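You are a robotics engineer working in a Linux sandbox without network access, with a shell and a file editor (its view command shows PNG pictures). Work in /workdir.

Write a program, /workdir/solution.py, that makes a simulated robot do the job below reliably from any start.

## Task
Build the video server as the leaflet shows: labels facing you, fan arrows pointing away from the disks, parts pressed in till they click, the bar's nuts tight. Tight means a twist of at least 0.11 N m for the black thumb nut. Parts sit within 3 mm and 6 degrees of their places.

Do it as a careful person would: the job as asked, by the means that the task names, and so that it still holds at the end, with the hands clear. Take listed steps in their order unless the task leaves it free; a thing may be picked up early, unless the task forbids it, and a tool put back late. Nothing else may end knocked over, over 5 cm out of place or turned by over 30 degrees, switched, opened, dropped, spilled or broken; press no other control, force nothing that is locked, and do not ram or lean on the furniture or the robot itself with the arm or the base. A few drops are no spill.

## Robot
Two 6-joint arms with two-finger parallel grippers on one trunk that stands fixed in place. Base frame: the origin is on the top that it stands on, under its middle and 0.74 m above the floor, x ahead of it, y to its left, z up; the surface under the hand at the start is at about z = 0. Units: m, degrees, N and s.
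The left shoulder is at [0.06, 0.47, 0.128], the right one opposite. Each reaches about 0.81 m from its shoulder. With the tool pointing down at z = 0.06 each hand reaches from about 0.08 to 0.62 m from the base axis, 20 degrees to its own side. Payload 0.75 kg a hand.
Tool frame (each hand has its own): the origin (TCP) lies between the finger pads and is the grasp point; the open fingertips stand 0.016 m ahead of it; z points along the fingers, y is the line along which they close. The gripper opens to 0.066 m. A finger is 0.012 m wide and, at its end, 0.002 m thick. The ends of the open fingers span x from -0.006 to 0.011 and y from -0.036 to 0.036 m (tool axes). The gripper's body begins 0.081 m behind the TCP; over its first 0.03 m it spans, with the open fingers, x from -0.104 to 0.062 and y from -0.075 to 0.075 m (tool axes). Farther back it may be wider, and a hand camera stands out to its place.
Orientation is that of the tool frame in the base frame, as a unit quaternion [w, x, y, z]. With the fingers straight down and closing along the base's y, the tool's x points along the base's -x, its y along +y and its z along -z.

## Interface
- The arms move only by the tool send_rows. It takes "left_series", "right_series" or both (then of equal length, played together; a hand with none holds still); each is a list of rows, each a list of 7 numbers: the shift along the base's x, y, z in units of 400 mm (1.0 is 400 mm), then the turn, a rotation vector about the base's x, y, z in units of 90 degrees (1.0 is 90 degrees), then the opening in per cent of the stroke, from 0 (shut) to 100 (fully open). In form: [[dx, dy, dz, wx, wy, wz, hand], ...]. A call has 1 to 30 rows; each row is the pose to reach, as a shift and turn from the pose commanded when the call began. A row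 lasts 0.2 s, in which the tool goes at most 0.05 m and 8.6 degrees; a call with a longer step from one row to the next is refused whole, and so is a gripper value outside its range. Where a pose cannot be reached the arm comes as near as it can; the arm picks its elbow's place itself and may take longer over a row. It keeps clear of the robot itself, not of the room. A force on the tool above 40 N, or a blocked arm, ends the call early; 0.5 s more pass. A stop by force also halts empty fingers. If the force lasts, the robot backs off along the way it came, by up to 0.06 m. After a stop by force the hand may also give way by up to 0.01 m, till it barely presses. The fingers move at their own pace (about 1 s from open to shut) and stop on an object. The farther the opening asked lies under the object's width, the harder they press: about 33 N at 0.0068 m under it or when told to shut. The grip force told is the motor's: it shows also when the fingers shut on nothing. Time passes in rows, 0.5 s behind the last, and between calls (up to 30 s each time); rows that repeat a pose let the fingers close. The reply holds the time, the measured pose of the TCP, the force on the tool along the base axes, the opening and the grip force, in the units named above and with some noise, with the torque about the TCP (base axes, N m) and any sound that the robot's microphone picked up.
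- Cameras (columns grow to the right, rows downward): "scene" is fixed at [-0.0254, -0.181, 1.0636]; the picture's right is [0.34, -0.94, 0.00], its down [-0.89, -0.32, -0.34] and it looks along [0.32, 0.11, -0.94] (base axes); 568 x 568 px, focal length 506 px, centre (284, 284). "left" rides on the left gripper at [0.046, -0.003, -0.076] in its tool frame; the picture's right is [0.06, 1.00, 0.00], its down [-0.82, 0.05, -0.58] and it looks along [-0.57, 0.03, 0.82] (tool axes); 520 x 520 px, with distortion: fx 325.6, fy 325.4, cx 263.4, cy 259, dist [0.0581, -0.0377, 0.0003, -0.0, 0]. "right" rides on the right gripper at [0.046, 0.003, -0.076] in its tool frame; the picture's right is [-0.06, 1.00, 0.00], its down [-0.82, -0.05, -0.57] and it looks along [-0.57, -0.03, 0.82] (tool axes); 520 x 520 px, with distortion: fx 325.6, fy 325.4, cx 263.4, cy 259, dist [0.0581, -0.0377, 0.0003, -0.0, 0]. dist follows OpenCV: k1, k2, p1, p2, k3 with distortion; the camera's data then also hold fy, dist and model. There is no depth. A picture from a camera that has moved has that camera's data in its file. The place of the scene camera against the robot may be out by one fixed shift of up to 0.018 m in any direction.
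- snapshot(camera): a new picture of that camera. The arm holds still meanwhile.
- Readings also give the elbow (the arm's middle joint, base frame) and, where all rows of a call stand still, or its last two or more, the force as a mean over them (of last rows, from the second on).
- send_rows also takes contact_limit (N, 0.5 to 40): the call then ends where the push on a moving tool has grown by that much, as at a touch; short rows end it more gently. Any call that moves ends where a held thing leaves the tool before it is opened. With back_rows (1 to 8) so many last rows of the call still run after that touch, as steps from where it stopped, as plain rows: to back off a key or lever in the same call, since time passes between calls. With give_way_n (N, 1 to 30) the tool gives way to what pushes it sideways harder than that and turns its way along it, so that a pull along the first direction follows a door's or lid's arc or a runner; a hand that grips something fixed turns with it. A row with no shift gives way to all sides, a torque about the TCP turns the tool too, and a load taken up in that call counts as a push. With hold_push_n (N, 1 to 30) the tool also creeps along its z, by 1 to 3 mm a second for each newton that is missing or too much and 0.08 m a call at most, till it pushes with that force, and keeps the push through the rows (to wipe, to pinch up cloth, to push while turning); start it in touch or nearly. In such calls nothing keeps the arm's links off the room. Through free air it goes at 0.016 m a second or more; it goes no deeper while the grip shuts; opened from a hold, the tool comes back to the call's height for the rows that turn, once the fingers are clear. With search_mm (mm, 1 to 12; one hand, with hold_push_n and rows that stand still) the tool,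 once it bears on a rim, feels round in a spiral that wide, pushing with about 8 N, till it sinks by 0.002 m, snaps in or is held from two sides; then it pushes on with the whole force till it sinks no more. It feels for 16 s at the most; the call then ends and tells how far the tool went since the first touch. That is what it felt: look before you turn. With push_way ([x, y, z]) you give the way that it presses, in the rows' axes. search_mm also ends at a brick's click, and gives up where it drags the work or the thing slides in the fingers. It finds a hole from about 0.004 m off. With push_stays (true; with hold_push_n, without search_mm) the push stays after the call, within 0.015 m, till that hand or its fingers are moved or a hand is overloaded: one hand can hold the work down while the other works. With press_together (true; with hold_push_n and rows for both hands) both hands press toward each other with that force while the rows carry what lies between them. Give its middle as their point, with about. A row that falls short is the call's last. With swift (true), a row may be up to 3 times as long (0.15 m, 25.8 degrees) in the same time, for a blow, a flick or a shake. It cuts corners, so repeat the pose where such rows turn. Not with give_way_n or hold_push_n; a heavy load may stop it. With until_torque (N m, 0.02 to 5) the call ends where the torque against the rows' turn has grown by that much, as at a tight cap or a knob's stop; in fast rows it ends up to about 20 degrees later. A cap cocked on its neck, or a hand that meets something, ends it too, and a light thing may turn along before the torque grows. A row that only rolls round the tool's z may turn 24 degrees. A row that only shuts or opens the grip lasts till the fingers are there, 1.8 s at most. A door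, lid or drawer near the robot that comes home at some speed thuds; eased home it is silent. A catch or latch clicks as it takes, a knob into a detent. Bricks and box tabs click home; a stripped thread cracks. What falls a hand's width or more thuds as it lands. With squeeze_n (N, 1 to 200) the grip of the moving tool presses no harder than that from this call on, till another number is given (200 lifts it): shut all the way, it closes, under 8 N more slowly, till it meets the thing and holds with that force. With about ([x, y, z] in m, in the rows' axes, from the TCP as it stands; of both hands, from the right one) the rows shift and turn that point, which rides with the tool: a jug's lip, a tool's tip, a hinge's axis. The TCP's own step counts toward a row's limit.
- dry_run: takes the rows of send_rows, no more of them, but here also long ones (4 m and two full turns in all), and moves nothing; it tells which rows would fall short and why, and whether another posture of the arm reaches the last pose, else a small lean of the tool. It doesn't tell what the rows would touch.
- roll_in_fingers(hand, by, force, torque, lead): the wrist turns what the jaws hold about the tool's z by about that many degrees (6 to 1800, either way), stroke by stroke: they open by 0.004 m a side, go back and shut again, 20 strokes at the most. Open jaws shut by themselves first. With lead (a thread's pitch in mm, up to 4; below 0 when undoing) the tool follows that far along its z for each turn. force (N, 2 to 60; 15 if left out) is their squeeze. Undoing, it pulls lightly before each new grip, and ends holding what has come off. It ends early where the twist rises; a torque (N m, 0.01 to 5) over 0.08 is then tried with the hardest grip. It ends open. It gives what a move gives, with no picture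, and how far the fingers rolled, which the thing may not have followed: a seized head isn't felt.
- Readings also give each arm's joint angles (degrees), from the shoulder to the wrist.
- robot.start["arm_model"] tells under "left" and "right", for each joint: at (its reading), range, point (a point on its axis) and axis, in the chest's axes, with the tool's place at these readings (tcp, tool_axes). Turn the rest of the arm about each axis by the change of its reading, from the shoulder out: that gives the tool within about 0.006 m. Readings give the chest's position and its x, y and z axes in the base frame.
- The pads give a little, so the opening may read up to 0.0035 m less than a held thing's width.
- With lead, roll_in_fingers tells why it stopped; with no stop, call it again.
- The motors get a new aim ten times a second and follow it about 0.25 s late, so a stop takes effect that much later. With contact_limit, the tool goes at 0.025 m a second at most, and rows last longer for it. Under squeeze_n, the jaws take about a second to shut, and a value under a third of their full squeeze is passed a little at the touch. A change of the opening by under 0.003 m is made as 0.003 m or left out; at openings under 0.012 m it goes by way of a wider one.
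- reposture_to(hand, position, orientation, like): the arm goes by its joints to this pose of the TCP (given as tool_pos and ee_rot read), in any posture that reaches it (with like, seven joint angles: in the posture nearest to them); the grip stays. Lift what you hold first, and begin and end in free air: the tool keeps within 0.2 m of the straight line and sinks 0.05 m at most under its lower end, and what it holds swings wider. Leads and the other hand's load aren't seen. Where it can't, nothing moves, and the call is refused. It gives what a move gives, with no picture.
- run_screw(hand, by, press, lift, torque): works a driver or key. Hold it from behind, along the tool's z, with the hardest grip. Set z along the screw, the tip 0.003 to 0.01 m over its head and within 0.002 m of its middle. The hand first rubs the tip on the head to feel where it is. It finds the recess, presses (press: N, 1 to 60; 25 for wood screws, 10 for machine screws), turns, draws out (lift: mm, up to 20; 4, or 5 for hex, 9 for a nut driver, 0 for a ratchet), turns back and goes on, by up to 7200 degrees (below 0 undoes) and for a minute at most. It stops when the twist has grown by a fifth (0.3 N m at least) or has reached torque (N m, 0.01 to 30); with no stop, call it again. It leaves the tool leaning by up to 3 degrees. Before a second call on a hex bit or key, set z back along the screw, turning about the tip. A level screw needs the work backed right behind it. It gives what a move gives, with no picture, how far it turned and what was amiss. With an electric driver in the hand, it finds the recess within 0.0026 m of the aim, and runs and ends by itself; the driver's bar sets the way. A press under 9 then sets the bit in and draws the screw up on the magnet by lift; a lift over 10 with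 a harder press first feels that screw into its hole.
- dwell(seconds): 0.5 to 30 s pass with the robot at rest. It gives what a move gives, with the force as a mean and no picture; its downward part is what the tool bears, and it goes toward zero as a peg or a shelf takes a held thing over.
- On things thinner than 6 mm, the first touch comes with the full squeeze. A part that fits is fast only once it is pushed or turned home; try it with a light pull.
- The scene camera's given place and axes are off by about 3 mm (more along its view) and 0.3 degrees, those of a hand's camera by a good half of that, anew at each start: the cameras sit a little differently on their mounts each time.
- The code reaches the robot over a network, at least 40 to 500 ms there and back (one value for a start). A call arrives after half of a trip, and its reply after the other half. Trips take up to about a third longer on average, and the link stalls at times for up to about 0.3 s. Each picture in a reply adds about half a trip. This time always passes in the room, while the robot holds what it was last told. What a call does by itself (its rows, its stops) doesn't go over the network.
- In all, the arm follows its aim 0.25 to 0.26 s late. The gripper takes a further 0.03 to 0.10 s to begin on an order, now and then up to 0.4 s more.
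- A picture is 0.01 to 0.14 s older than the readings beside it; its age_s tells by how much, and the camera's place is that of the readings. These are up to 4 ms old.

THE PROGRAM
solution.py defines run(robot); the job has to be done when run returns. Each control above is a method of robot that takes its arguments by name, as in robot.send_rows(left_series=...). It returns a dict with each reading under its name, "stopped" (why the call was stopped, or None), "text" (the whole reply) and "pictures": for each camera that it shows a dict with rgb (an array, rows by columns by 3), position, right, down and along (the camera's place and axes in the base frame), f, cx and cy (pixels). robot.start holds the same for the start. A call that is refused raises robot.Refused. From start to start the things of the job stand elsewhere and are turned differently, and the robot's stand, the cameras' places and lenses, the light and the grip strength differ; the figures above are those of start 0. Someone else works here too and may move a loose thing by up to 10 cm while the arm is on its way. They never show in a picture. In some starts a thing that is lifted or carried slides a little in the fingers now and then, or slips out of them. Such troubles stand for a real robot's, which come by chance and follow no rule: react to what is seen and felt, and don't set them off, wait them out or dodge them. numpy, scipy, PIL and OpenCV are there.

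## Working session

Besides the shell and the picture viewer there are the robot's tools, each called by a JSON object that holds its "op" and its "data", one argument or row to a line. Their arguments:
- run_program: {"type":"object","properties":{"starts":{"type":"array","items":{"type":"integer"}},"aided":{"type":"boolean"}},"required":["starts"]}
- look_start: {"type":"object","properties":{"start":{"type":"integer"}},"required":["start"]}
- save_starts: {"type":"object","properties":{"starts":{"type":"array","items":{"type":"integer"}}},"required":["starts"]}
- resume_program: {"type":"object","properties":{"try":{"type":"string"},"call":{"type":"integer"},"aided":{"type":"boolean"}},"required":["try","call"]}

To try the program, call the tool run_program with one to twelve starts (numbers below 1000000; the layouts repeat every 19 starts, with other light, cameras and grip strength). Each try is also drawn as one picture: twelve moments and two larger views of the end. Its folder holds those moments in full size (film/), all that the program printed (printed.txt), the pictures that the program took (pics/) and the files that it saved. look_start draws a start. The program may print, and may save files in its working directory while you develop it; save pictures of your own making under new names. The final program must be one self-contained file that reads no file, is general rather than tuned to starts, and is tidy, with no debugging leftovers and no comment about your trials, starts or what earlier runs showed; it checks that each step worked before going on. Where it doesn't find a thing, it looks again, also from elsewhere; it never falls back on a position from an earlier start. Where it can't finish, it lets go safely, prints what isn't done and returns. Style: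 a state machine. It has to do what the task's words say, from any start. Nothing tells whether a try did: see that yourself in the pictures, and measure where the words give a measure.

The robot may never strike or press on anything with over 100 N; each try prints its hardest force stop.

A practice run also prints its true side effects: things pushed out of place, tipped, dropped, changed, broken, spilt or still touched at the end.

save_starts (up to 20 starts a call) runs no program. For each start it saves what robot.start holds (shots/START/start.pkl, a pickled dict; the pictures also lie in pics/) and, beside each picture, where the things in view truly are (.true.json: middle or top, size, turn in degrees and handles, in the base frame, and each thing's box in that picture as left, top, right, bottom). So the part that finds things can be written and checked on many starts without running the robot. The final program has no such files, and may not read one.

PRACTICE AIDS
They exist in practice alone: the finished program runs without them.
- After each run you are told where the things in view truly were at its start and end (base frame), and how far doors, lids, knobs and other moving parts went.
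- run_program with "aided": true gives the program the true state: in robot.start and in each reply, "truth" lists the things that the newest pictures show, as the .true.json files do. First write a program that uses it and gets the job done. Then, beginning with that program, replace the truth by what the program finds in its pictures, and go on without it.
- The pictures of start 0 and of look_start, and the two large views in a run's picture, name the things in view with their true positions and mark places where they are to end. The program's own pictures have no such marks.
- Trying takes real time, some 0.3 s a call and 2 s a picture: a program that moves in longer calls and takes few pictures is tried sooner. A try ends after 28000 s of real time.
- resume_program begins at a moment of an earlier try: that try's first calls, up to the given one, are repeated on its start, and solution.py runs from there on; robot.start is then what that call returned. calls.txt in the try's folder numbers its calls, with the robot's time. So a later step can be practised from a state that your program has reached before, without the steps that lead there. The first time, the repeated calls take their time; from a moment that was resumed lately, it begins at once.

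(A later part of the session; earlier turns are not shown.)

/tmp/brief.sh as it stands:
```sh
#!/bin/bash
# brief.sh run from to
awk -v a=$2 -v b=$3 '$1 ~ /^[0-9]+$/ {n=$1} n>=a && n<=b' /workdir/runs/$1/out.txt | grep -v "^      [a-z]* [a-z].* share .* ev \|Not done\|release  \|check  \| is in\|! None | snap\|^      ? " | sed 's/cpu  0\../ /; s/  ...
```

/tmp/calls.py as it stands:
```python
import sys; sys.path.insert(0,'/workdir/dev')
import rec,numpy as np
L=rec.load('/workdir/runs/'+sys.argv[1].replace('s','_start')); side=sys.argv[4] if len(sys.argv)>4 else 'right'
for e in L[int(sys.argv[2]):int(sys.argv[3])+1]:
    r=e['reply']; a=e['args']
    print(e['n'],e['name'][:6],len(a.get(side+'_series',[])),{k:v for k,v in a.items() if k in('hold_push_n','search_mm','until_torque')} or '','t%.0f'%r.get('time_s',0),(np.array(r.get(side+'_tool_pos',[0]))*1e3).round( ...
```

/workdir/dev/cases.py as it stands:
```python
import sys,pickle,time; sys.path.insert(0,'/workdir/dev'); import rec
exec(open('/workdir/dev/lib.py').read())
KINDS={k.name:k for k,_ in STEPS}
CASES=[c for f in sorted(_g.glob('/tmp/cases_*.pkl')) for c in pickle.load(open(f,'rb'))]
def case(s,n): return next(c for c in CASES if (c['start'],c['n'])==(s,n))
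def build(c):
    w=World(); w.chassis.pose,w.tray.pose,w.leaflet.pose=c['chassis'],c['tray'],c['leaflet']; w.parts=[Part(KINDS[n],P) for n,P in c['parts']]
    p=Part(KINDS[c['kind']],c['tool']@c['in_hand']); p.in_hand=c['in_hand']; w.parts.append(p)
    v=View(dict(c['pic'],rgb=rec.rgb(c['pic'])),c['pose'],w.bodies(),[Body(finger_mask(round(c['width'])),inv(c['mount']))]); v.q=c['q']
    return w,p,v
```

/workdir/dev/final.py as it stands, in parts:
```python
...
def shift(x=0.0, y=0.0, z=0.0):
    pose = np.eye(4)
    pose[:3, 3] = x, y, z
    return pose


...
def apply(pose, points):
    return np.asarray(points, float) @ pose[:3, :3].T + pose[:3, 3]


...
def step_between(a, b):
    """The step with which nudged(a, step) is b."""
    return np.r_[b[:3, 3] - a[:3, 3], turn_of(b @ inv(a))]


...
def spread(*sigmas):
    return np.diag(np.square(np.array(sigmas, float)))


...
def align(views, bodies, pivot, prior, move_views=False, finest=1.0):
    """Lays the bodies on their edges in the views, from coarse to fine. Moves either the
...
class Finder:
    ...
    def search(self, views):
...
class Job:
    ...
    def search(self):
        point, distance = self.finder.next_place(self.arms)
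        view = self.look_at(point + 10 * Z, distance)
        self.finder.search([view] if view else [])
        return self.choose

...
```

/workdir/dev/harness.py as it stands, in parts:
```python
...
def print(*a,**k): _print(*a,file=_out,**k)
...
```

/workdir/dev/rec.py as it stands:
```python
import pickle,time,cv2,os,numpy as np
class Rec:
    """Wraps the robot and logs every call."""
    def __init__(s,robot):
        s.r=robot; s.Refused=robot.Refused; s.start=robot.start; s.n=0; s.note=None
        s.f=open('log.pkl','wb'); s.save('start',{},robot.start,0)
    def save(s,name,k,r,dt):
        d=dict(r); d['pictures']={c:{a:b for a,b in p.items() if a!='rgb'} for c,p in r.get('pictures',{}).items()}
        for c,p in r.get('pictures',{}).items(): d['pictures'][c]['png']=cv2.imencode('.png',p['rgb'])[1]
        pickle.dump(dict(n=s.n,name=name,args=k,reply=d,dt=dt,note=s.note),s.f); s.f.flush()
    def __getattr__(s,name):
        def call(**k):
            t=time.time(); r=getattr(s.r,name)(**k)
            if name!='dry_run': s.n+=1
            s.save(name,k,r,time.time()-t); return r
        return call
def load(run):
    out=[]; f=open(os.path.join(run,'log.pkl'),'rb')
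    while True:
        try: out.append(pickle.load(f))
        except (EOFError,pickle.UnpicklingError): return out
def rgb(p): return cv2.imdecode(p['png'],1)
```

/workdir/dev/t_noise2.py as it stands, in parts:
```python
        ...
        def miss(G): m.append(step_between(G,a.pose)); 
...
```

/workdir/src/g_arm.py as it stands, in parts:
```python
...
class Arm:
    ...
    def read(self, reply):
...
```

```bash
cd /workdir; cat > /tmp/t_pivot.py <<'E'
exec(open('/workdir/dev/cases.py').read())
rng=np.random.default_rng(0)
PRI={'narrow':spread(0.8,0.4,0.8,1,1.5,1),'pivot':spread(1,0.4,2.5,1,8,1),'wide':spread(4,0.5,4,2,10,2)}
def fit(c,w,p,v,ih,name):
    T=c['tool']; axes=np.kron(np.eye(2),T[:3,:3]); p.pose=T@ih
    f=align([v],[p],apply(T,TIP-6*Z),axes@PRI[name]@axes.T); return f.share,inv(T)@p.pose
def rel(a,b,c):
    P=shift(*(TIP-6*Z)); return step_between(P,b@inv(a)@P)
for c in sorted(CASES,key=lambda c:c['kind']):
    if 'disk' in c['kind'] and 'bar' not in c['kind']: continue
    w,p,v=build(c); s0,h0=fit(c,w,p,v,c['in_hand'],'narrow'); txt='%-8s %2d:%3d n %.2f'%(c['kind'][:8],c['start'],c['n'],s0)
    for name in('pivot','wide'):
        s,h=fit(c,w,p,v,c['in_hand'],name); r=rel(h0,h,c); txt+=' | %s %+.2f %4.1f %4.1f'%(name[0],s-s0,norm(r[:3]),abs(r[4]))
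    a=rng.uniform(0,2*np.pi); P=shift(*(TIP-6*Z))
    ih=P@shift(4*np.cos(a),0,4*np.sin(a))@ry(rng.normal()*4)@inv(P)@h0
    txt+=' || slid'
    for name in('narrow','pivot','wide'):
        s,h=fit(c,w,p,v,ih,name); r=rel(h0,h,c); txt+=' | %s %+.2f %4.1f %4.1f'%(name[0],s-s0,norm(r[:3]),abs(r[4]))
    print(txt)
E
time python /tmp/t_pivot.py
```

```text
camera p  1:179 n 0.74 | p +0.03  0.2  0.1 | w +0.02  0.2  0.1 || slid | n -0.14  2.6  0.8 | p +0.00  0.2  0.1 | w +0.00  0.3  0.2
camera p  3:251 n 0.69 | p +0.03  0.1  0.1 | w +0.03  0.1  0.2 || slid | n -0.25  4.4  0.8 | p +0.02  0.4  0.4 | w +0.02  0.1  0.3
case fan  1:236 n 0.75 | p +0.00  0.0  0.0 | w +0.00  0.0  0.0 || slid | n -0.11  2.9  1.7 | p -0.00  0.1  0.0 | w +0.00  0.0  0.0
case fan  1:252 n 0.65 | p +0.05  0.5  1.6 | w +0.04  0.6  1.3 || slid | n -0.47  3.3  0.7 | p +0.01  0.5  2.8 | w +0.04  0.6  1.3
case fan  3:349 n 0.72 | p +0.00  0.0  0.0 | w +0.00  0.0  0.0 || slid | n -0.15  0.2  0.6 | p -0.02  0.2  0.1 | w +0.00  0.0  0.0
case fan  3:364 n 0.68 | p -0.01  0.0  0.0 | w -0.01  0.1  0.0 || slid | n -0.01  0.4  0.2 | p -0.02  0.0  0.1 | w -0.01  0.0  0.1
case fan  3:378 n 0.77 | p +0.02  0.1  0.1 | w +0.01  0.1  0.1 || slid | n -0.02  0.4  0.1 | p -0.01  0.1  0.1 | w -0.01  0.1  0.0
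disk cla  1:361 n 0.69 | p +0.00  0.2  0.1 | w +0.01  0.2  0.0 || slid | n -0.18  1.5  1.4 | p +0.01  0.5  0.3 | w +0.01  0.2  0.1
disk cla  3:529 n 0.69 | p -0.00  0.1  0.1 | w +0.01  0.4  0.2 || slid | n -0.02  2.7  0.5 | p -0.00  2.1  0.6 | w -0.00  0.3  0.0
heat sin  1: 47 n 0.76 | p +0.00  0.0  0.1 | w -0.00  0.0  0.0 || slid | n +0.00  0.2  0.3 | p -0.00  0.0  0.0 | w +0.00  0.0  0.0
heat sin  2: 46 n 0.78 | p +0.00  0.0  0.0 | w +0.00  0.0  0.0 || slid | n -0.11  5.1  1.1 | p -0.13  5.3  0.5 | w +0.00  0.1  0.1
heat sin  7: 47 n 0.75 | p +0.00  0.0  0.0 | w +0.00  0.0  0.0 || slid | n -0.00  0.1  0.1 | p +0.00  0.0  0.0 | w +0.00  0.0  0.0
heat sin  3: 67 n 0.77 | p -0.00  0.0  0.0 | w -0.00  0.0  0.0 || slid | n -0.09  0.8  0.6 | p -0.00  0.0  0.0 | w -0.00  0.0  0.0
heat sin  4: 69 n 0.75 | p -0.00  0.0  0.0 | w -0.00  0.0  0.0 || slid | n -0.11  3.0  3.7 | p +0.01  0.1  0.1 | w -0.00  0.0  0.0
memory m  1:141 n 0.77 | p -0.00  0.1  0.4 | w +0.01  1.9  4.4 || slid | n -0.07  3.6  0.2 | p -0.03  1.6  5.0 | w -0.03  1.6  4.1
memory m  1:162 n 0.68 | p +0.00  0.4  1.4 | w +0.02  2.5  5.4 || slid | n -0.06  3.2  0.8 | p +0.02  0.4  0.7 | w -0.00  0.3  0.2
memory m  3:214 n 0.79 | p -0.01  0.9  3.5 | w -0.00  0.7  2.8 || slid | n -0.02  3.2  1.4 | p -0.00  2.8  0.7 | w -0.02  4.1  5.0
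memory m  3:234 n 0.69 | p +0.00  0.6  1.3 | w +0.08  6.3  9.2 || slid | n -0.09  4.4  0.9 | p -0.02  5.1  3.0 | w -0.56  6.1 13.6
memory m  4:207 n 0.67 | p +0.04  1.4  4.7 | w +0.04  2.0  5.6 || slid | n -0.03  4.0  0.8 | p -0.01  4.7  0.3 | w +0.04  4.3  0.2
memory m  4:228 n 0.68 | p +0.04  1.5  3.9 | w +0.07  6.3  7.7 || slid | n -0.07  3.5  5.5 | p -0.00  2.7  1.2 | w -0.47  8.1  7.8
memory m  4:230 n 0.80 | p +0.02  0.2  5.4 | w +0.03  0.8  5.5 || slid | n -0.09  3.2  6.7 | p -0.06  3.2 11.0 | w -0.10  3.6 11.8
memory m  4:240 n 0.78 | p +0.01  0.9  6.0 | w +0.03  0.9  3.0 || slid | n -0.08  3.7  3.5 | p -0.05  3.8  6.6 | w +0.02  2.1 10.4
memory m  4:242 n 0.78 | p -0.01  0.4  0.9 | w +0.01  1.6  3.5 || slid | n -0.04  3.5  0.5 | p +0.02  2.7  5.4 | w +0.03  2.1  6.0
memory m  4:252 n 0.73 | p +0.02  1.0  3.3 | w +0.03  1.1  2.3 || slid | n -0.06  3.7  8.2 | p -0.02  1.8  9.7 | w -0.02  1.6 11.0
memory m  4:254 n 0.78 | p -0.00  0.5  2.9 | w -0.00  1.1  3.1 || slid | n -0.13  4.0  4.9 | p -0.07  3.7  1.7 | w -0.06  3.6  1.7
memory m  4:263 n 0.69 | p -0.00  0.6  4.3 | w -0.02  0.8  4.0 || slid | n -0.02  3.9  4.3 | p -0.03  2.7  0.2 | w +0.02  3.0  1.0
memory m  4:265 n 0.75 | p +0.01  1.6  2.2 | w +0.02  1.5  4.0 || slid | n -0.05  3.8  3.0 | p -0.02  4.7  5.9 | w +0.01  3.8  7.4
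memory m  4:275 n 0.62 | p -0.00  0.5  3.0 | w -0.01  1.0  3.3 || slid | n -0.01  3.8  2.4 | p -0.01  3.9  4.1 | w -0.02  3.5  3.4
memory m  4:277 n 0.66 | p +0.05  1.1  3.1 | w +0.05  1.1  4.8 || slid | n +0.04  3.6  3.3 | p +0.04  3.5  5.9 | w +0.06  2.9  5.1
memory m  4:288 n 0.66 | p +0.01  1.9  1.5 | w +0.04  0.6  2.9 || slid | n -0.10  3.7  2.7 | p -0.03  1.2  0.4 | w -0.04  0.9  0.4
memory m  4:290 n 0.59 | p +0.02  0.7  2.5 | w +0.04  1.9  4.3 || slid | n +0.04  3.8  4.4 | p +0.02  3.7  1.7 | w +0.02  2.6  4.0
memory m  4:300 n 0.62 | p +0.04  1.4  2.4 | w +0.05  2.3  4.7 || slid | n -0.09  3.7  2.5 | p -0.09  3.6  3.3 | w +0.00  0.8  2.0
memory m  4:302 n 0.62 | p +0.01  1.9  0.0 | w +0.07  2.2  3.6 || slid | n -0.03  3.8  0.6 | p +0.01  2.0  3.3 | w +0.03  1.8  1.9
memory m  4:314 n 0.58 | p -0.00  0.2  0.5 | w +0.02  0.2  0.1 || slid | n -0.09  3.7  5.3 | p -0.06  2.3  3.1 | w -0.04  2.9  5.6
memory m  4:316 n 0.63 | p +0.00  1.3  2.8 | w +0.01  2.3  1.1 || slid | n +0.06  3.9  8.4 | p +0.02  3.2  6.1 | w -0.00  1.9  5.7
memory m  4:325 n 0.52 | p +0.01  0.8  1.2 | w +0.02  0.1  1.2 || slid | n +0.09  4.2  3.1 | p +0.03  3.3  8.5 | w +0.10  4.4  8.9
memory m  4:327 n 0.54 | p +0.00  0.9  7.0 | w -0.03  2.8  4.9 || slid | n +0.01  4.2  2.9 | p +0.02  4.0  3.8 | w +0.02  4.5  4.8
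memory m  4:339 n 0.48 | p -0.02  1.1  4.1 | w +0.02  2.6  0.2 || slid | n +0.05  4.0  2.5 | p +0.07  4.3  0.5 | w +0.07  3.4  3.0
memory m  4:341 n 0.45 | p +0.01  0.8  0.7 | w +0.06  5.9  1.1 || slid | n +0.06  3.2  4.3 | p +0.08  3.4  2.6 | w +0.05  3.7  1.3
memory m  4:353 n 0.41 | p +0.00  1.1  0.1 | w -0.01  1.2  1.8 || slid | n -0.00  3.7  3.1 | p -0.01  5.2  0.7 | w +0.06  3.7  6.4
memory m  4:355 n 0.42 | p +0.00  1.1  2.2 | w +0.03  1.8  3.4 || slid | n +0.06  4.3  8.0 | p +0.07  5.4  8.1 | w +0.08  7.3  9.6
memory m  4:364 n 0.55 | p -0.02  1.6  1.9 | w -0.35  6.8  9.3 || slid | n +0.05  4.1  3.1 | p +0.07  3.8 10.0 | w -0.29 11.0  7.3
memory m  4:367 n 0.55 | p -0.00  0.3  0.7 | w -0.26  9.0  3.7 || slid | n +0.02  4.0  4.6 | p -0.25  5.4  7.7 | w -0.20  7.7  0.8
power mo  1:197 n 0.85 | p +0.00  0.0  0.0 | w +0.00  0.0  0.0 || slid | n -0.51  1.9  1.8 | p +0.00  0.0  0.0 | w +0.00  0.0  0.0
power mo  1:209 n 0.40 | p +0.05  0.7  0.9 | w +0.04  0.8  0.7 || slid | n -0.12  2.9  2.8 | p +0.01  0.9  0.6 | w +0.06  1.5  1.8
power mo  1:222 n 0.98 | p -0.00  0.0  0.0 | w -0.00  0.0  0.0 || slid | n -0.30  4.4  6.1 | p -0.00  0.1  0.1 | w -0.00  0.0  0.0
power mo  3:269 n 0.83 | p -0.00  0.0  0.0 | w -0.00  0.0  0.0 || slid | n -0.11  0.6  0.7 | p -0.00  0.0  0.0 | w -0.00  0.0  0.0
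power mo  3:281 n 0.29 | p +0.04  0.1  0.1 | w -0.00  0.2  0.2 || slid | n -0.05  2.7  1.5 | p -0.10  3.9  2.0 | w +0.12  5.6  1.2
power mo  3:298 n 1.00 | p -0.03  0.7  0.9 | w -0.03  0.7  0.9 || slid | n -0.30  2.0  2.2 | p -0.19  1.7  2.3 | w -0.03  0.7  0.9
power mo  3:316 n 0.97 | p -0.00  0.0  0.0 | w -0.00  0.0  0.0 || slid | n -0.00  0.1  0.1 | p -0.00  0.0  0.0 | w -0.00  0.0  0.0
power mo  3:334 n 0.93 | p +0.00  0.0  0.0 | w +0.00  0.0  0.0 || slid | n -0.30  1.9  4.0 | p +0.00  0.0  0.0 | w +0.00  0.0  0.0
push pin  1: 63 n 0.62 | p +0.01  0.9  6.4 | w -0.00  3.1  3.3 || slid | n -0.15  3.3  3.6 | p -0.01  0.2  2.9 | w +0.06  5.4  8.1
push pin  1: 75 n 0.48 | p +0.05  0.1  0.7 | w +0.05  0.9  0.9 || slid | n +0.02  3.8  2.9 | p -0.00  1.8  0.1 | w +0.02  3.3  0.1
push pin  1: 89 n 0.78 | p +0.09  1.6  1.6 | w +0.10  3.3  2.2 || slid | n +0.12  3.2  1.0 | p +0.14  4.6  2.6 | w +0.12  3.9  2.4
push pin  1: 92 n 0.68 | p -0.01  0.3  3.2 | w -0.00  1.7  2.8 || slid | n -0.23  3.6  0.1 | p -0.16  4.2  5.8 | w +0.07  7.9  7.2
push pin  1:110 n 0.31 | p -0.00  0.3  3.1 | w +0.01  7.3  3.9 || slid | n -0.16  3.2  1.6 | p +0.00  3.7  3.3 | w +0.02  6.9  1.4
push pin  1:125 n 0.68 | p -0.00  1.3  1.2 | w -0.09  5.6 21.8 || slid | n -0.36  3.9  1.1 | p -0.13  4.9  6.8 | w -0.14  4.5  6.3
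push pin  2: 64 n 0.29 | p +0.06  0.6  7.0 | w +0.07  8.8  0.3 || slid | n +0.03  3.5  0.1 | p +0.11  2.9 10.7 | w -0.14  5.0  1.3
push pin  2: 92 n 0.73 | p +0.01  0.8  1.1 | w +0.02  2.1  0.5 || slid | n -0.25  3.0  2.0 | p -0.11  2.5  2.8 | w +0.02  1.9  0.7
push pin  2:109 n 0.53 | p +0.37  0.8 12.2 | w +0.38  6.9  4.1 || slid | n +0.01  3.9  3.2 | p +0.37  0.6  9.1 | w +0.37  0.9 10.4
push pin  2:112 n 0.27 | p -0.03  1.0  3.7 | w -0.10  4.3  2.9 || slid | n +0.00  3.9  4.9 | p +0.04  4.1  6.3 | w +0.07  2.5 12.2
push pin  2:124 n 0.76 | p -0.00  0.9  0.5 | w -0.01  1.4  0.2 || slid | n -0.54  4.8  3.2 | p -0.03  2.7  6.7 | w +0.00  1.5  3.5
push pin  2:140 n 0.77 | p +0.10  0.5  8.8 | w +0.15  4.9  3.2 || slid | n +0.06  3.3  5.1 | p +0.04  1.8  5.8 | w +0.07  3.5  2.0
push pin  2:143 n 0.43 | p +0.03  0.3  2.3 | w -0.19  6.1  4.7 || slid | n -0.21  4.6  5.0 | p -0.18  6.4  4.3 | w -0.24  8.8  3.7
push pin  2:176 n 0.70 | p +0.14  0.3  2.2 | w +0.13  0.4  2.3 || slid | n -0.41  4.0  0.4 | p +0.05  3.8 15.7 | w +0.19  0.4  2.1
push pin  7: 63 n 0.71 | p +0.00  0.5  0.2 | w -0.10  3.1 13.0 || slid | n -0.40  3.8  1.6 | p -0.06  3.5 12.0 | w -0.06  3.2 12.3
push pin  7: 77 n 0.54 | p +0.39  0.5  8.5 | w +0.34  2.5  6.8 || slid | n +0.04  3.0  4.9 | p +0.42  1.3 10.8 | w +0.42  0.9  9.3
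push pin  7: 80 n 0.13 | p +0.09  6.9  8.8 | w -0.01  6.5  2.3 || slid | n +0.04  3.9  1.4 | p +0.07  7.4 13.0 | w +0.30 11.7 12.1
push pin  7: 94 n 0.65 | p +0.01  0.6  2.5 | w +0.06  1.5  1.7 || slid | n -0.05  3.1  2.0 | p +0.01  1.4  3.2 | w +0.06  0.9  2.1
push pin  7:108 n 0.57 | p +0.35  1.8  5.2 | w +0.29  3.7  3.3 || slid | n -0.13  2.6  5.7 | p -0.06  4.8  9.0 | w +0.43  6.1  5.7
push pin  7:110 n 0.91 | p +0.01  0.1  0.8 | w +0.01  0.3  1.1 || slid | n -0.58  2.7  9.2 | p +0.07  2.9  4.5 | w +0.01  1.4  4.1
push pin  7:130 n 0.37 | p +0.00  0.6  0.0 | w -0.01  0.2  0.1 || slid | n -0.01  4.0  1.0 | p -0.04  4.4  1.1 | w -0.06  4.0  0.9
push pin  7:144 n 0.81 | p +0.01  0.4  1.2 | w -0.01  0.1  1.2 || slid | n -0.16  3.0  1.5 | p -0.12  3.3  0.1 | w -0.04  0.5  1.1
push pin  3: 85 n 0.73 | p +0.00  1.0  0.8 | w +0.01  1.2  1.7 || slid | n -0.41  2.4  1.2 | p +0.03  2.4  2.2 | w +0.02  1.2  0.9
push pin  3:100 n 0.72 | p +0.04  1.5  8.8 | w +0.13  2.8  3.0 || slid | n +0.05  3.1  6.3 | p +0.14  4.5  2.4 | w +0.08  2.9  4.0
push pin  3:103 n 0.45 | p -0.28  3.4 11.9 | w -0.24  4.1  2.7 || slid | n -0.27  4.9  2.2 | p -0.23  4.8  0.3 | w -0.14 12.5  8.0
push pin  3:135 n 0.43 | p +0.08  0.7  6.5 | w +0.07  1.0 10.2 || slid | n -0.25  5.3  1.6 | p +0.05  1.9 13.0 | w +0.03  0.6 13.8
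push pin  3:148 n 0.97 | p +0.00  0.1  0.2 | w -0.03  0.1  0.2 || slid | n -0.01  3.8  1.7 | p -0.01  1.5  0.4 | w -0.01  1.6  0.3
push pin  3:165 n 0.79 | p +0.01  0.5  2.5 | w +0.01  1.3  2.5 || slid | n +0.05  2.2  2.3 | p +0.02  5.0  3.5 | w -0.01  2.6  2.5
push pin  3:180 n 0.97 | p +0.00  0.6  0.6 | w +0.00  0.9  0.6 || slid | n -0.17  2.1  0.7 | p +0.01  0.2  0.7 | w +0.00  0.8  0.6
push pin  3:197 n 0.51 | p +0.08  0.5  3.1 | w +0.13  4.6  1.3 || slid | n +0.28  3.8  4.5 | p +0.27  4.5  4.4 | w -0.12 10.6  5.3
push pin  4: 88 n 0.61 | p +0.27  1.5  5.8 | w +0.37  3.9  4.0 || slid | n -0.13  2.7  1.9 | p +0.37  4.8  3.7 | w +0.37  4.2  3.7
push pin  4: 90 n 0.52 | p -0.14  0.3  8.8 | w -0.21 11.3 17.1 || slid | n -0.49  3.9  2.1 | p -0.03  2.0  1.0 | w -0.18 13.3 11.0
push pin  4:106 n 0.84 | p +0.03  0.4  1.2 | w +0.04  1.5  0.5 || slid | n +0.07  4.2  6.5 | p +0.01  2.3  0.2 | w +0.08  5.2  6.4
push pin  4:193 n 0.91 | p +0.05  2.9  6.8 | w +0.04  5.0  7.0 || slid | n -0.08  2.8  1.0 | p -0.02  1.2  0.4 | w +0.05  4.8  6.9
thumb nu  1:376 n 0.84 | p +0.03  0.9  1.2 | w +0.04  1.5  2.0 || slid | n -0.16  2.5  6.0 | p -0.07  0.6  1.6 | w +0.05  1.0  1.5
thumb nu  1:443 n 0.72 | p +0.05  0.3  2.6 | w +0.05  0.3  2.9 || slid | n +0.05  2.4  4.5 | p +0.06  0.7  3.9 | w +0.05  0.3  3.2
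thumb nu  3:547 n 0.57 | p -0.01  0.6  1.0 | w +0.01  0.8  1.2 || slid | n -0.09  3.0  1.6 | p +0.02  2.4  2.1 | w +0.00  1.1  1.3
thumb nu  3:629 n 0.88 | p -0.01  0.5  0.0 | w -0.02  0.5  0.0 || slid | n -0.04  1.4  1.4 | p -0.01  0.2  0.6 | w +0.01  0.8  0.5
real	0m10.681s
user	0m17.024s
sys	0m0.068s
```

```bash
cd /workdir; cat > /tmp/stat_hand.py <<'E'
import re,glob,collections,sys,numpy as np
for f in sorted(glob.glob('runs/0%s_start*/out.txt'%sys.argv[1])):
    kind=None;N=0;out=[]
    for l in open(f):
        m=re.match(r'\s*(\d+)\s+([\d.]+) cpu\s+\S+ (\w) (\w+)\s+(.*)',l)
        if not m: continue
        n,t,a,s,r=m.groups(); n=int(n)
        if s=='plan' and r: kind=re.split(' (left|right) ',r)[0]
        if s=='grasp' and r: miss=np.array(re.search(r'\[(.*?)\]',r).group(1).split(),float)
        if s=='carry' and r:
            N+=1; v=np.array(re.search(r'\[(.*?)\]',r).group(1).split(),float); sh=float(r.split()[1])
            if np.abs(v[:3]).max()>2.2 or np.abs(v[3:]).max()>3.5 or sh<0.4: out.append('    %d %s share %.2f %s miss %s'%(n,kind,sh,v,miss[:3]))
    print(f,N); print('\n'.join(out))
E
python /tmp/stat_hand.py '1[123]' | grep -v '^$' | cut -c1-150; grep -l "left the\|leaves the\|slipped\|not in the hand" runs/*/out.txt; grep -h "left the\|leaves the\|slipped\|not in the hand" runs/01*/out.txt | cut -c1-160
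```

```text
runs/011_start1/out.txt 0
runs/011_start12/out.txt 0
runs/011_start9/out.txt 0
runs/012_start0/out.txt 0
runs/012_start1/out.txt 24
    89 push pin share 0.80 [-2.6 -0.4  3.8  0.4  2.6  0. ] miss [-0.6  1.1  0.2]
    110 push pin share 0.31 [ 0.7  0.4  1.2 -0.   0.2  0.3] miss [ 2.3 -2.2  1.9]
runs/012_start2/out.txt 7
    109 push pin share 0.81 [-1.5 -0.4  7.1  0.4  4.1 -0.1] miss [-1.7  1.3  1.6]
    140 push pin share 0.89 [-0.2 -0.4  6.1 -0.   3.  -0.6] miss [-0.1  0.9  1.6]
    176 push pin share 0.79 [-0.7 -0.1  0.2 -0.4 -3.8  0. ] miss [-0.5  0.4  0.3]
runs/012_start3/out.txt 31
    100 push pin share 0.90 [-2.5 -0.7 10.9  0.4 12.  -0.6] miss [ 0.2 -0.1  1.3]
runs/012_start4/out.txt 18
    88 push pin share 0.90 [-1.6 -0.2  4.  -0.4 -4.3 -0.6] miss [0.9 1.5 1.5]
    228 memory module share 0.69 [-3.9 -0.3  5.4  0.3 -9.1 -0.4] miss [-0.2 -0.6  0.4]
runs/012_start7/out.txt 8
    77 push pin share 0.84 [-1.6 -0.1  6.5 -0.1  1.7 -0.2] miss [-0.7  0.8  1.3]
    108 push pin share 0.85 [-2.3 -0.2  5.7  0.4 -1.3  0.2] miss [-1.6 -0.2  1.2]
    130 push pin share 0.37 [-0.9  0.   0.9 -0.1 -0.1  0.1] miss [-0.  -1.   1.2]
runs/013_start24/out.txt 4
runs/013_start25/out.txt 26
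    61 push pin share 0.33 [-2.3  0.3 -0.5  0.5 -0.6 -0.8] miss [ 1.4 -3.1  0.9]
    272 power module share 0.88 [ 3.9 -0.1  6.  -0.1  7.7  0.1] miss [-0.8  0.8  0.2]
    511 thumb nut share 0.38 [-0.4  0.2 -2.   0.2 -0.4 -0.1] miss [ 0.2  0.3 -1. ]
    604 thumb nut share 0.63 [-0.4 -0.  -2.7 -0.2  1.8  0. ] miss [-0.7 -0.5 -1.6]
runs/013_start27/out.txt 8
    259 memory module share 0.31 [-0.8 -0.8 -1.   0.7 -0.3 -0.6] miss [-0.5 -0.4 -0.9]
runs/013_start28/out.txt 30
    111 push pin share 0.07 [ 0.4  0.3  0.   0.1 -0.1  0.1] miss [-0.   1.2  0.6]
    349 yellow disk share 1.00 [4.2 0.1 2.2 0.1 2.5 0.1] miss [ 0.6 -0.2  1.2]
    407 disk clamp bar share 0.81 [-0.4  0.2 -2.5 -0.3  0.4 -0. ] miss [-0.   0.1 -1.2]
runs/012_start2/out.txt
runs/012_start7/out.txt
runs/013_start28/out.txt
Trouble in carry: the push pin is not in the hand
Trouble in carry: the push pin is not in the hand
Trouble in carry: the push pin is not in the hand
      ! stopped in row 5 (left hand): the held thing left the tool; the commanded pose is now the  | None | []
Trouble in carry: the arm was stopped: stopped in row 5 (left hand): the held thing left the tool; the commanded pose is now the measured one
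```

```bash
cd /workdir; /tmp/brief.sh 013_start28 98 125 200; python /tmp/calls.py 013s28 104 112 left; /tmp/brief.sh 013_start28 340 356 200;  python /tmp/calls.py 013s28 343 350 left; /tmp/brief.sh 013_start25 262 280 200
```

```text
 98 164.9 r insert height 3.6 miss [ 0.1 1.2 0. 0.1 -0.2 0.1] c False F [-1.2, -0.3, 13.2]
 99 167.0 r press height -0.7 miss [0.3 1. 0. 0.1 0.2 0.1] c True F [4.6, 6.6, 9.6]
 104 172.1 r plan push pin right w21 ->spot [-200. 160. 7.] cost 13.5 tilt 10/10 q [[8, 28, 91, 8, 63, -111], [85, 44, 64, -8, 63, 22]]
 106 176.0 r approach push pin [ 168.8 -316.2 14.6] up [ 1. -0. -0.] share 0.83
 109 180.9 r grasp width 19.8 miss [-0. 1.2 0.6 0. -0.2 -0. ]
 111 187.6 r carry share 0.07 in hand [ 0.4 0.3 0. 0.1 -0.1 0.1]
 113 190.4 r set_down height 0.0 miss [-0.7 0.3 0. 0.2 -0.1 -0.1] c False F [-0.2, 3.1, 7.2]
 116 194.0 r plan push pin left w13 ->seat [-64. -54. 30.] cost 6.9 tilt 53/38 q [[104, 18, 131, -78, 51, 139], [72, 37, 78, -14, 28, -156]]
 120 206.2 l approach push pin [-202.1 157.9 6.3] up [ 1. -0. -0.] share 0.91
 125 213.0 l grasp width 11.6 miss [-1.6 -1.9 1.7 -0.4 -0.3 -0.2]
104 snapsh 0  t0 [0.] F None w None  
105 send_r 0  t176 [276.2 431.9 278.4] F [0.7, -0.1, 0.2] w 0.066  
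106 snapsh 0  t0 [0.] F None w None  
107 send_r 0  t178 [276.1 431.9 278.4] F [-0.1, -0.9, -0.1] w 0.066  
108 send_r 0  t180 [276.1 431.9 278.4] F [0.1, 0.0, -0.2] w 0.066  
109 send_r 0  t181 [276.1 431.9 278.4] F [0.6, -0.7, 0.4] w 0.066  
110 send_r 0  t188 [276.1 431.9 278.4] F [-0.2, -0.1, 0.3] w 0.066  
111 snapsh 0  t0 [0.] F None w None  
112 send_r 0  t189 [276.1 431.9 278.4] F [0.2, -0.3, -0.4] w 0.066  
 342 599.8 l plan yellow disk left w15 ->seat [-18. 84. 56.] cost 0.3 tilt 5/5 q [[30, 16, 96, 8, 64, -63], [59, 32, 68, 6, 74, -33]]
 344 602.9 l approach yellow disk [ 84.8 304.6 46.4] up [0. 0.01 1. ] share 0.95 ev [ 87. -60.]
 347 607.6 l grasp width 14.5 miss [ 0.6 -0.2 1.2 -0.2 -0.2 -0. ]
 349 613.6 l carry share 1.00 in hand [4.2 0.1 2.2 0.1 2.5 0.1] ev [ 97. -75.]
 !  3 (left hand): it sank and bears again, or is held from two sides snap | []
 355 632.5 l insert height 1.2 miss [ 0. -0. 0. -0. -0. -0.] c True F [2.1, -2.3, 0.1]
 355 632.5 l press height 1.2 miss [ 0. -0. 0. -0. -0. -0.] c True F [2.1, -2.3, 0.1]
343 send_r 10  t603 [417.3 231.3 136.7] F [11.5, -6.9, 1.5] w 0.066  
344 snapsh 0  t0 [0.] F None w None  
345 send_r 1  t604 [417.2 231.4 136.8] F [7.5, -3.3, -1.1] w 0.0228  
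346 send_r 7  t607 [418.9 231.6  87.9] F [0.7, -0.8, 5.0] w 0.0228  
347 send_r 1  t608 [419.  231.5  87.6] F [2.5, 0.0, 8.3] w 0.0145  
348 send_r 26  t614 [313.5  11.6 142.7] F [1.1, -1.4, 3.3] w 0.0145  
349 snapsh 0  t0 [0.] F None w None  
350 send_r 3  t615 [313.8  10.6 132.8] F [10.7, -19.3, -0.4] w 0.0145  
 263 466.9 r plan power module right w46 ->spot [-220. -80. 46.] cost 25.0 tilt 53/38 q [[-7, 6, 150, 139, 32, -162], [78, 37, 76, 6, 104, 16]]
 266 477.7 r approach power module [ 99.7 -439.5 13.2] up [ 1. -0.01 0. ] share 0.80 ev [ 0. -342. -39. -386.]
 269 482.5 r grasp width 45.5 miss [-0.8 0.8 0.2 0. 0.2 0.2]
 272 491.8 r carry share 0.88 in hand [ 3.9 -0.1 6. -0.1 7.7 0.1] ev [ 0. -342. -39. -386.]
 272 491.8 r plan power module right w46 ->spot [-240. -160. 46.] cost 19.9 tilt 38/30 q [[78, 36, 75, 5, 106, 16], [102, 11, 115, -27, 76, -39]]
 274 499.1 r carry share 1.00 in hand [ 0. -0.1 0.3 0.2 0. 0. ] ev [ 0. -342. -39. -386.]
 276 502.1 r set_down height 1.0 miss [-0.7 0.3 0. 0.2 -0. -0.2] c False F [-3.3, 1.9, 8.6]
 279 506.0 r plan power module left w26 ->spot [-240. -160. 23.] cost 12.5 tilt 53/38 q [[77, 42, 76, 65, 36, 89], [87, 42, 69, 5, 30, -9]]
```

```bash
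cd /workdir; grep -n -B8 -A14 "held thing left" runs/013_start28/out.txt | cut -c1-200
```

```text
260-Trouble in carry: the arm was stopped: stopped in row 6 (left hand): the force on the tool passed its limit at 40 N (the readings are from after the stop); the commanded pose is now the measured o
261- 618 1050.2 cpu  0.1 l recover  
262- 618 1050.2 cpu  0.0 l plan     thumb nut left w20 ->spot [-200.  160.    6.] cost 9.0 tilt 9/21 q [[52, 32, 62, 2, 76, 4], [79, 7, 128, -2, 23, 7]]
263-      ! stopped in row 6 (left hand): the force on the tool passed its limit at 40 N (the readings | None | []
264- 619 1052.2 cpu  0.0 l carry    share 0.49 in hand [ 0.  0.  0. -0.  0.  0.] ev [0.]
265-Trouble in carry: the arm was stopped: stopped in row 6 (left hand): the force on the tool passed its limit at 40 N (the readings are from after the stop); the commanded pose is now the measured o
266- 622 1054.4 cpu  0.1 l recover  
267- 622 1054.4 cpu  0.0 l plan     thumb nut left w20 ->spot [-200.  160.    6.] cost 9.0 tilt 8/21 q [[52, 32, 62, 3, 77, 3], [79, 7, 128, -3, 23, 8]]
268:      ! stopped in row 5 (left hand): the held thing left the tool; the commanded pose is now the  | None | []
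269- 623 1056.3 cpu  0.0 l carry    share 0.40 in hand [ 0.  0.  0. -0.  0. -0.] ev [0.]
270:Trouble in carry: the arm was stopped: stopped in row 5 (left hand): the held thing left the tool; the commanded pose is now the measured one
271- 626 1059.5 cpu  0.0 l recover  
272- 628 1061.3 cpu  0.6 l search   missing {'thumb nut': 1} at [ 55.01 109.26]
273- 630 1065.4 cpu  0.2 l search   missing {'thumb nut': 1} at [133.01  46.96]
274- 632 1069.2 cpu  0.8 l search   missing {'thumb nut': 1} at [ -8. 200.]
275- 634 1072.4 cpu  0.8 l search   missing {'thumb nut': 1} at [ 94.66 165.82]
276- 636 1075.6 cpu  1.0 l search   missing {'thumb nut': 1} at [ 66.4  172.79]
277- 638 1078.8 cpu  0.5 l search   missing {'thumb nut': 1} at [164. 132.]
278- 640 1081.7 cpu  1.1 l search   missing {'thumb nut': 1} at [ -5.46 163.92]
279- 642 1085.1 cpu  0.9 l search   missing {'thumb nut': 1} at [ 31.41 168.46]
280- 644 1089.3 cpu  0.1 l search   missing {'thumb nut': 1} at [-96. 518.]
281- 646 1093.2 cpu  0.4 l search   missing {'thumb nut': 1} at [118.  22.]
282- 649 1100.3 cpu  0.5 r search   missing {'thumb nut': 1} at [ 101.7  -175.16]
283- 652 1106.5 cpu  0.3 l search   missing {'thumb nut': 1} at [-276.  356.]
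284- 654 1109.5 cpu  1.0 l search   missing {'thumb nut': 1} at [-120.77  154.31]
```

```bash
cd /workdir; cat src/f_relief.py; /tmp/brief.sh 013_start24 60 140 200 | head -70
```

```text
# ----------------------------------------------------------------------------
# Keeping clear of things: a height map, and points on the hand's skin
# ----------------------------------------------------------------------------

BARE, TIGHT, ROOMY, NEAR, TRAVEL = range(5)


def skin(solids, spacing):
    """Points on the edges and faces of some solids."""
    points = [Shape(solids, spacing).points]
    for solid in solids:
        low, high = solid.corners.min(0), solid.corners.max(0)
        axes = [np.linspace(a, b, int((b - a) / spacing) + 2) for a, b in zip(low, high)]
        grid = np.stack(np.meshgrid(*axes), -1).reshape(-1, 3)
        depth = (grid @ solid.planes[:, :3].T - solid.planes[:, 3]).max(1)
        points += [grid[(depth < 0.01) & (depth > -0.6 * spacing)], solid.corners]
    points = np.vstack(points)
    return points[np.unique(np.rint(points / (0.7 * spacing)), axis=0, return_index=True)[1]]


@functools.lru_cache(64)
def hand_skin(width):
    """Points on the hand, and how fine a clearance each is given: 0 at the fingertips."""
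    fingers = finger_solids(width, BLACK)
    tips, rest = skin(fingers[::len(FINGER_SECTIONS) - 1], 2.8), skin(fingers, 7)
    corners = np.vstack([solid.corners for solid in fingers])
    groups = (np.vstack([tips[tips[:, 2] > -5], corners[corners[:, 2] > 0]]), rest[rest[:, 2] <= -5],
              np.vstack([skin(HAND_BODY, 16), *(solid.corners for solid in HAND_BODY)]))
    return np.vstack(groups).astype(np.float32), np.repeat(range(3), [len(g) for g in groups])


class Relief:
    """The heights of some bodies on a millimetre grid, and the same grown sideways."""

    LOW, SIZE = np.array([-480, -720]), (1020, 1440)
    RADII = (0, 2, 4, 10, 20, 40)
    MAPS = np.array([[0, 1, 2], [1, 2, 3], [2, 3, 4], [2, 2, 3], [3, 3, 4]])
    HEADROOM = np.array([[0.3, 1.5, 5], [0.6, 2.5, 7], [0.6, 4, 12], [7, 7, 9], [10, 10, 16]], np.float32)

    def __init__(self, bodies, ground=None):
        self.heights = np.zeros(self.SIZE, np.uint8) if ground is None else ground.heights.copy()
        for body in bodies:
            for solid in body.shape.solids:
                self.draw(solid, body.pose)

    def draw(self, solid, pose):
        corners = apply(pose, solid.corners)
        flat = corners[:, :2] - self.LOW
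        low = np.clip(np.rint(flat.min(0)), 0, self.SIZE).astype(int)
        high = np.clip(np.rint(flat.max(0)) + 1, 0, self.SIZE).astype(int)
        if corners[:, 2].max() < 0.5 or (high <= low).any():
            return
        mask = np.zeros(high - low, np.uint8)
        cv2.fillConvexPoly(mask, cv2.convexHull(np.rint((flat - low)[:, ::-1] * 8).astype(np.int32)), 1, shift=3)
        x, y = np.ogrid[low[0]:high[0], low[1]:high[1]]
        top = np.full(mask.shape, corners[:, 2].max(), np.float32)
        for normal, offset in zip(solid.planes[:, :3] @ pose[:3, :3].T, solid.planes[:, 3]):
            if 0.3 < normal[2] < 0.9999:
                level = offset + normal @ pose[:3, 3] - normal[0] * (x + self.LOW[0]) - normal[1] * (y + self.LOW[1])
                top = np.minimum(top, level / normal[2])
        window = self.heights[low[0]:high[0], low[1]:high[1]]
        np.maximum(window, np.clip(np.rint(top), 0, 255).astype(np.uint8) * mask, out=window)

    def grown(self):
        kernels = [cv2.getStructuringElement(kind, (3, 3)) for kind in (cv2.MORPH_CROSS, cv2.MORPH_RECT)]
        maps, heights = [self.heights], self.heights
        for radius in range(1, self.RADII[-1] + 1):
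            heights = cv2.dilate(heights, kernels[radius % 5 in (2, 4)])
            if radius in self.RADII:
                maps.append(heights)
        return np.array(maps).ravel()

    def height(self, x, y, maps=0):
        i = np.clip((x + (0.5 - float(self.LOW[0]))).astype(np.int32), 0, self.SIZE[0] - 1)
        j = np.clip((y + (0.5 - float(self.LOW[1]))).astype(np.int32), 0, self.SIZE[1] - 1)
        cells = self.grown if np.any(maps) else self.heights.ravel()
        return cells[i * self.SIZE[1] + j + np.int32(self.heights.size) * np.asarray(maps, np.int32)]

    def above(self, poses, points, maps=0, headroom=0):
        """For each pose, how far the lowest of its points lies above the heights."""
        points = np.vstack([points.T, np.ones(len(points))]).astype(np.float32)
        poses, gaps = np.asarray(poses, np.float32).reshape(-1, 4, 4), [np.zeros(0)]
        for k in range(0, len(poses), 64):
            x, y, z = (poses[k:k + 64, axis] @ points for axis in range(3))
            heights = self.height(x, y, maps)
            gaps.append((z - headroom - np.where(heights == 255, np.float32(400), heights)).min(1))
        return np.concatenate(gaps)

    def admits(self, poses, width, ease):
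        """Whether the hand is clear at each of these tool poses."""
        points, kinds = hand_skin(round(width))
        maps, headroom = self.MAPS[ease][kinds], self.HEADROOM[ease][kinds]
        free = self.above(poses, points[::9], maps[::9], headroom[::9]) > 0
        free[free] = self.above(poses[free], points, maps, headroom) > 0
        return free


 61 106.8 r grasp width 19.8 miss [ 1.5 -1. 0.7 0.3 -0.1 -0.1]
 63 111.8 r carry share 0.48 in hand [-0.8 0.3 0.6 -0.3 0.1 0.7]
 65 115.0 r set_down height -0.6 miss [ 0.6 0.9 -0. 0.2 -0. 0.1] c False F [0.6, -3.8, 8.5]
 68 119.0 r plan push pin right w13 ->rack [ 135. -340. 19.] cost 12.8 tilt 53/38 q [[120, 23, 123, -53, 70, 143], [8, 9, 130, 65, 34, 76]]
 71 127.4 r approach push pin [-238.2 -159.3 6.4] up [-1. 0. -0.] share 0.84
 75 133.8 r grasp width 11.6 miss [ 0.2 0.7 0.9 -0. -0.3 0.6]
 78 143.0 r carry share 0.44 in hand [-0.6 -0.5 0.3 -0. -0.6 -0.2]
 82 149.1 r insert height 0.9 miss [ 0.7 0.3 -0. 0.1 -0.1 -0.1] c False F [2.2, -1.7, 6.5]
 85 152.9 r plan push pin right w13 ->seat [ -64. -126. 30.] cost 1.6 tilt 0/0 q [[23, 18, 104, 2, 60, -7], [65, 18, 102, 2, 62, -24]]
 87 158.5 r approach push pin [ 135.7 -339.9 19.3] up [0. 0. 1.] share 0.95
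 90 163.9 r grasp width 11.5 miss [-0.4 0.4 0.8 -0.1 -0.1 0.3]
 92 168.9 r carry share 0.96 in hand [-0.9 -0.2 0.8 0. -1.2 0. ]
 98 177.9 r insert height 3.9 miss [ 0.6 0.5 0. 0.2 -0.1 -0.1] c False F [-0.9, -0.7, 10.0]
 99 180.1 r press height -0.8 miss [ 0.4 0.2 -0. -0.3 -0.1 0.1] c True F [3.6, 6.7, 10.8]
 104 186.8 r plan push pin right w13 ->spot [ 200. -460. 7.] cost 29.0 tilt 7/8 q [[17, 29, 90, 3, 70, 1], [5, 29, 91, 1, 70, -9]]
 106 191.3 r approach push pin [ 183.6 -368. 6.4] up [ 1. -0. -0.] share 0.97
 112 200.9 r grasp width 17.3 miss [ 1.2 0.6 4.7 0.2 -0.4 -0.1]
Trouble in grasp: the fingers did not get round the push pin
 114 203.5 r recover 
 116 205.2 r examine push pin [ 183.5 -368. 6.4] up [ 1. 0. -0.] share 0.98
 116 205.2 r plan push pin right w13 ->spot [ 200. -460. 7.] cost 31.4 tilt 15/0 q [[10, 25, 98, 20, 62, -15], [4, 24, 98, 2, 60, -10]]
 118 208.1 r approach push pin [ 183.8 -368. 5.6] up [ 0.96 0.27 -0.02] share 0.95
 124 217.5 r grasp width 18.6 miss [-0.9 -0. 3.4 0.3 0.1 0.3]
Trouble in grasp: the fingers did not get round the push pin
 126 220.1 r recover 
 128 222.0 r examine push pin [ 183.3 -368.1 5.9] up [ 0.96 0.27 -0. ] share 0.98
 128 222.0 r plan 
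Trouble in plan: no grip takes the push pin to its seat
 130 225.2 r recover 
 132 226.5 r examine push pin [ 183.4 -368. 5.7] up [ 0.96 0.27 -0.01] share 0.99
 132 226.5 r plan 
Trouble in plan: no grip takes the push pin to its seat
 134 229.6 r recover 
 136 231.0 r examine push pin [ 183.4 -368. 5.8] up [ 0.96 0.27 -0. ] share 0.99
 136 231.0 r plan 
Trouble in plan: no grip takes the push pin to its seat
 138 234.1 r recover 
 140 235.4 r examine push pin [ 183.4 -368.1 5.9] up [ 0.96 0.27 -0. ] share 0.99
 140 235.4 r plan 
Trouble in plan: no grip takes the push pin to its seat
```

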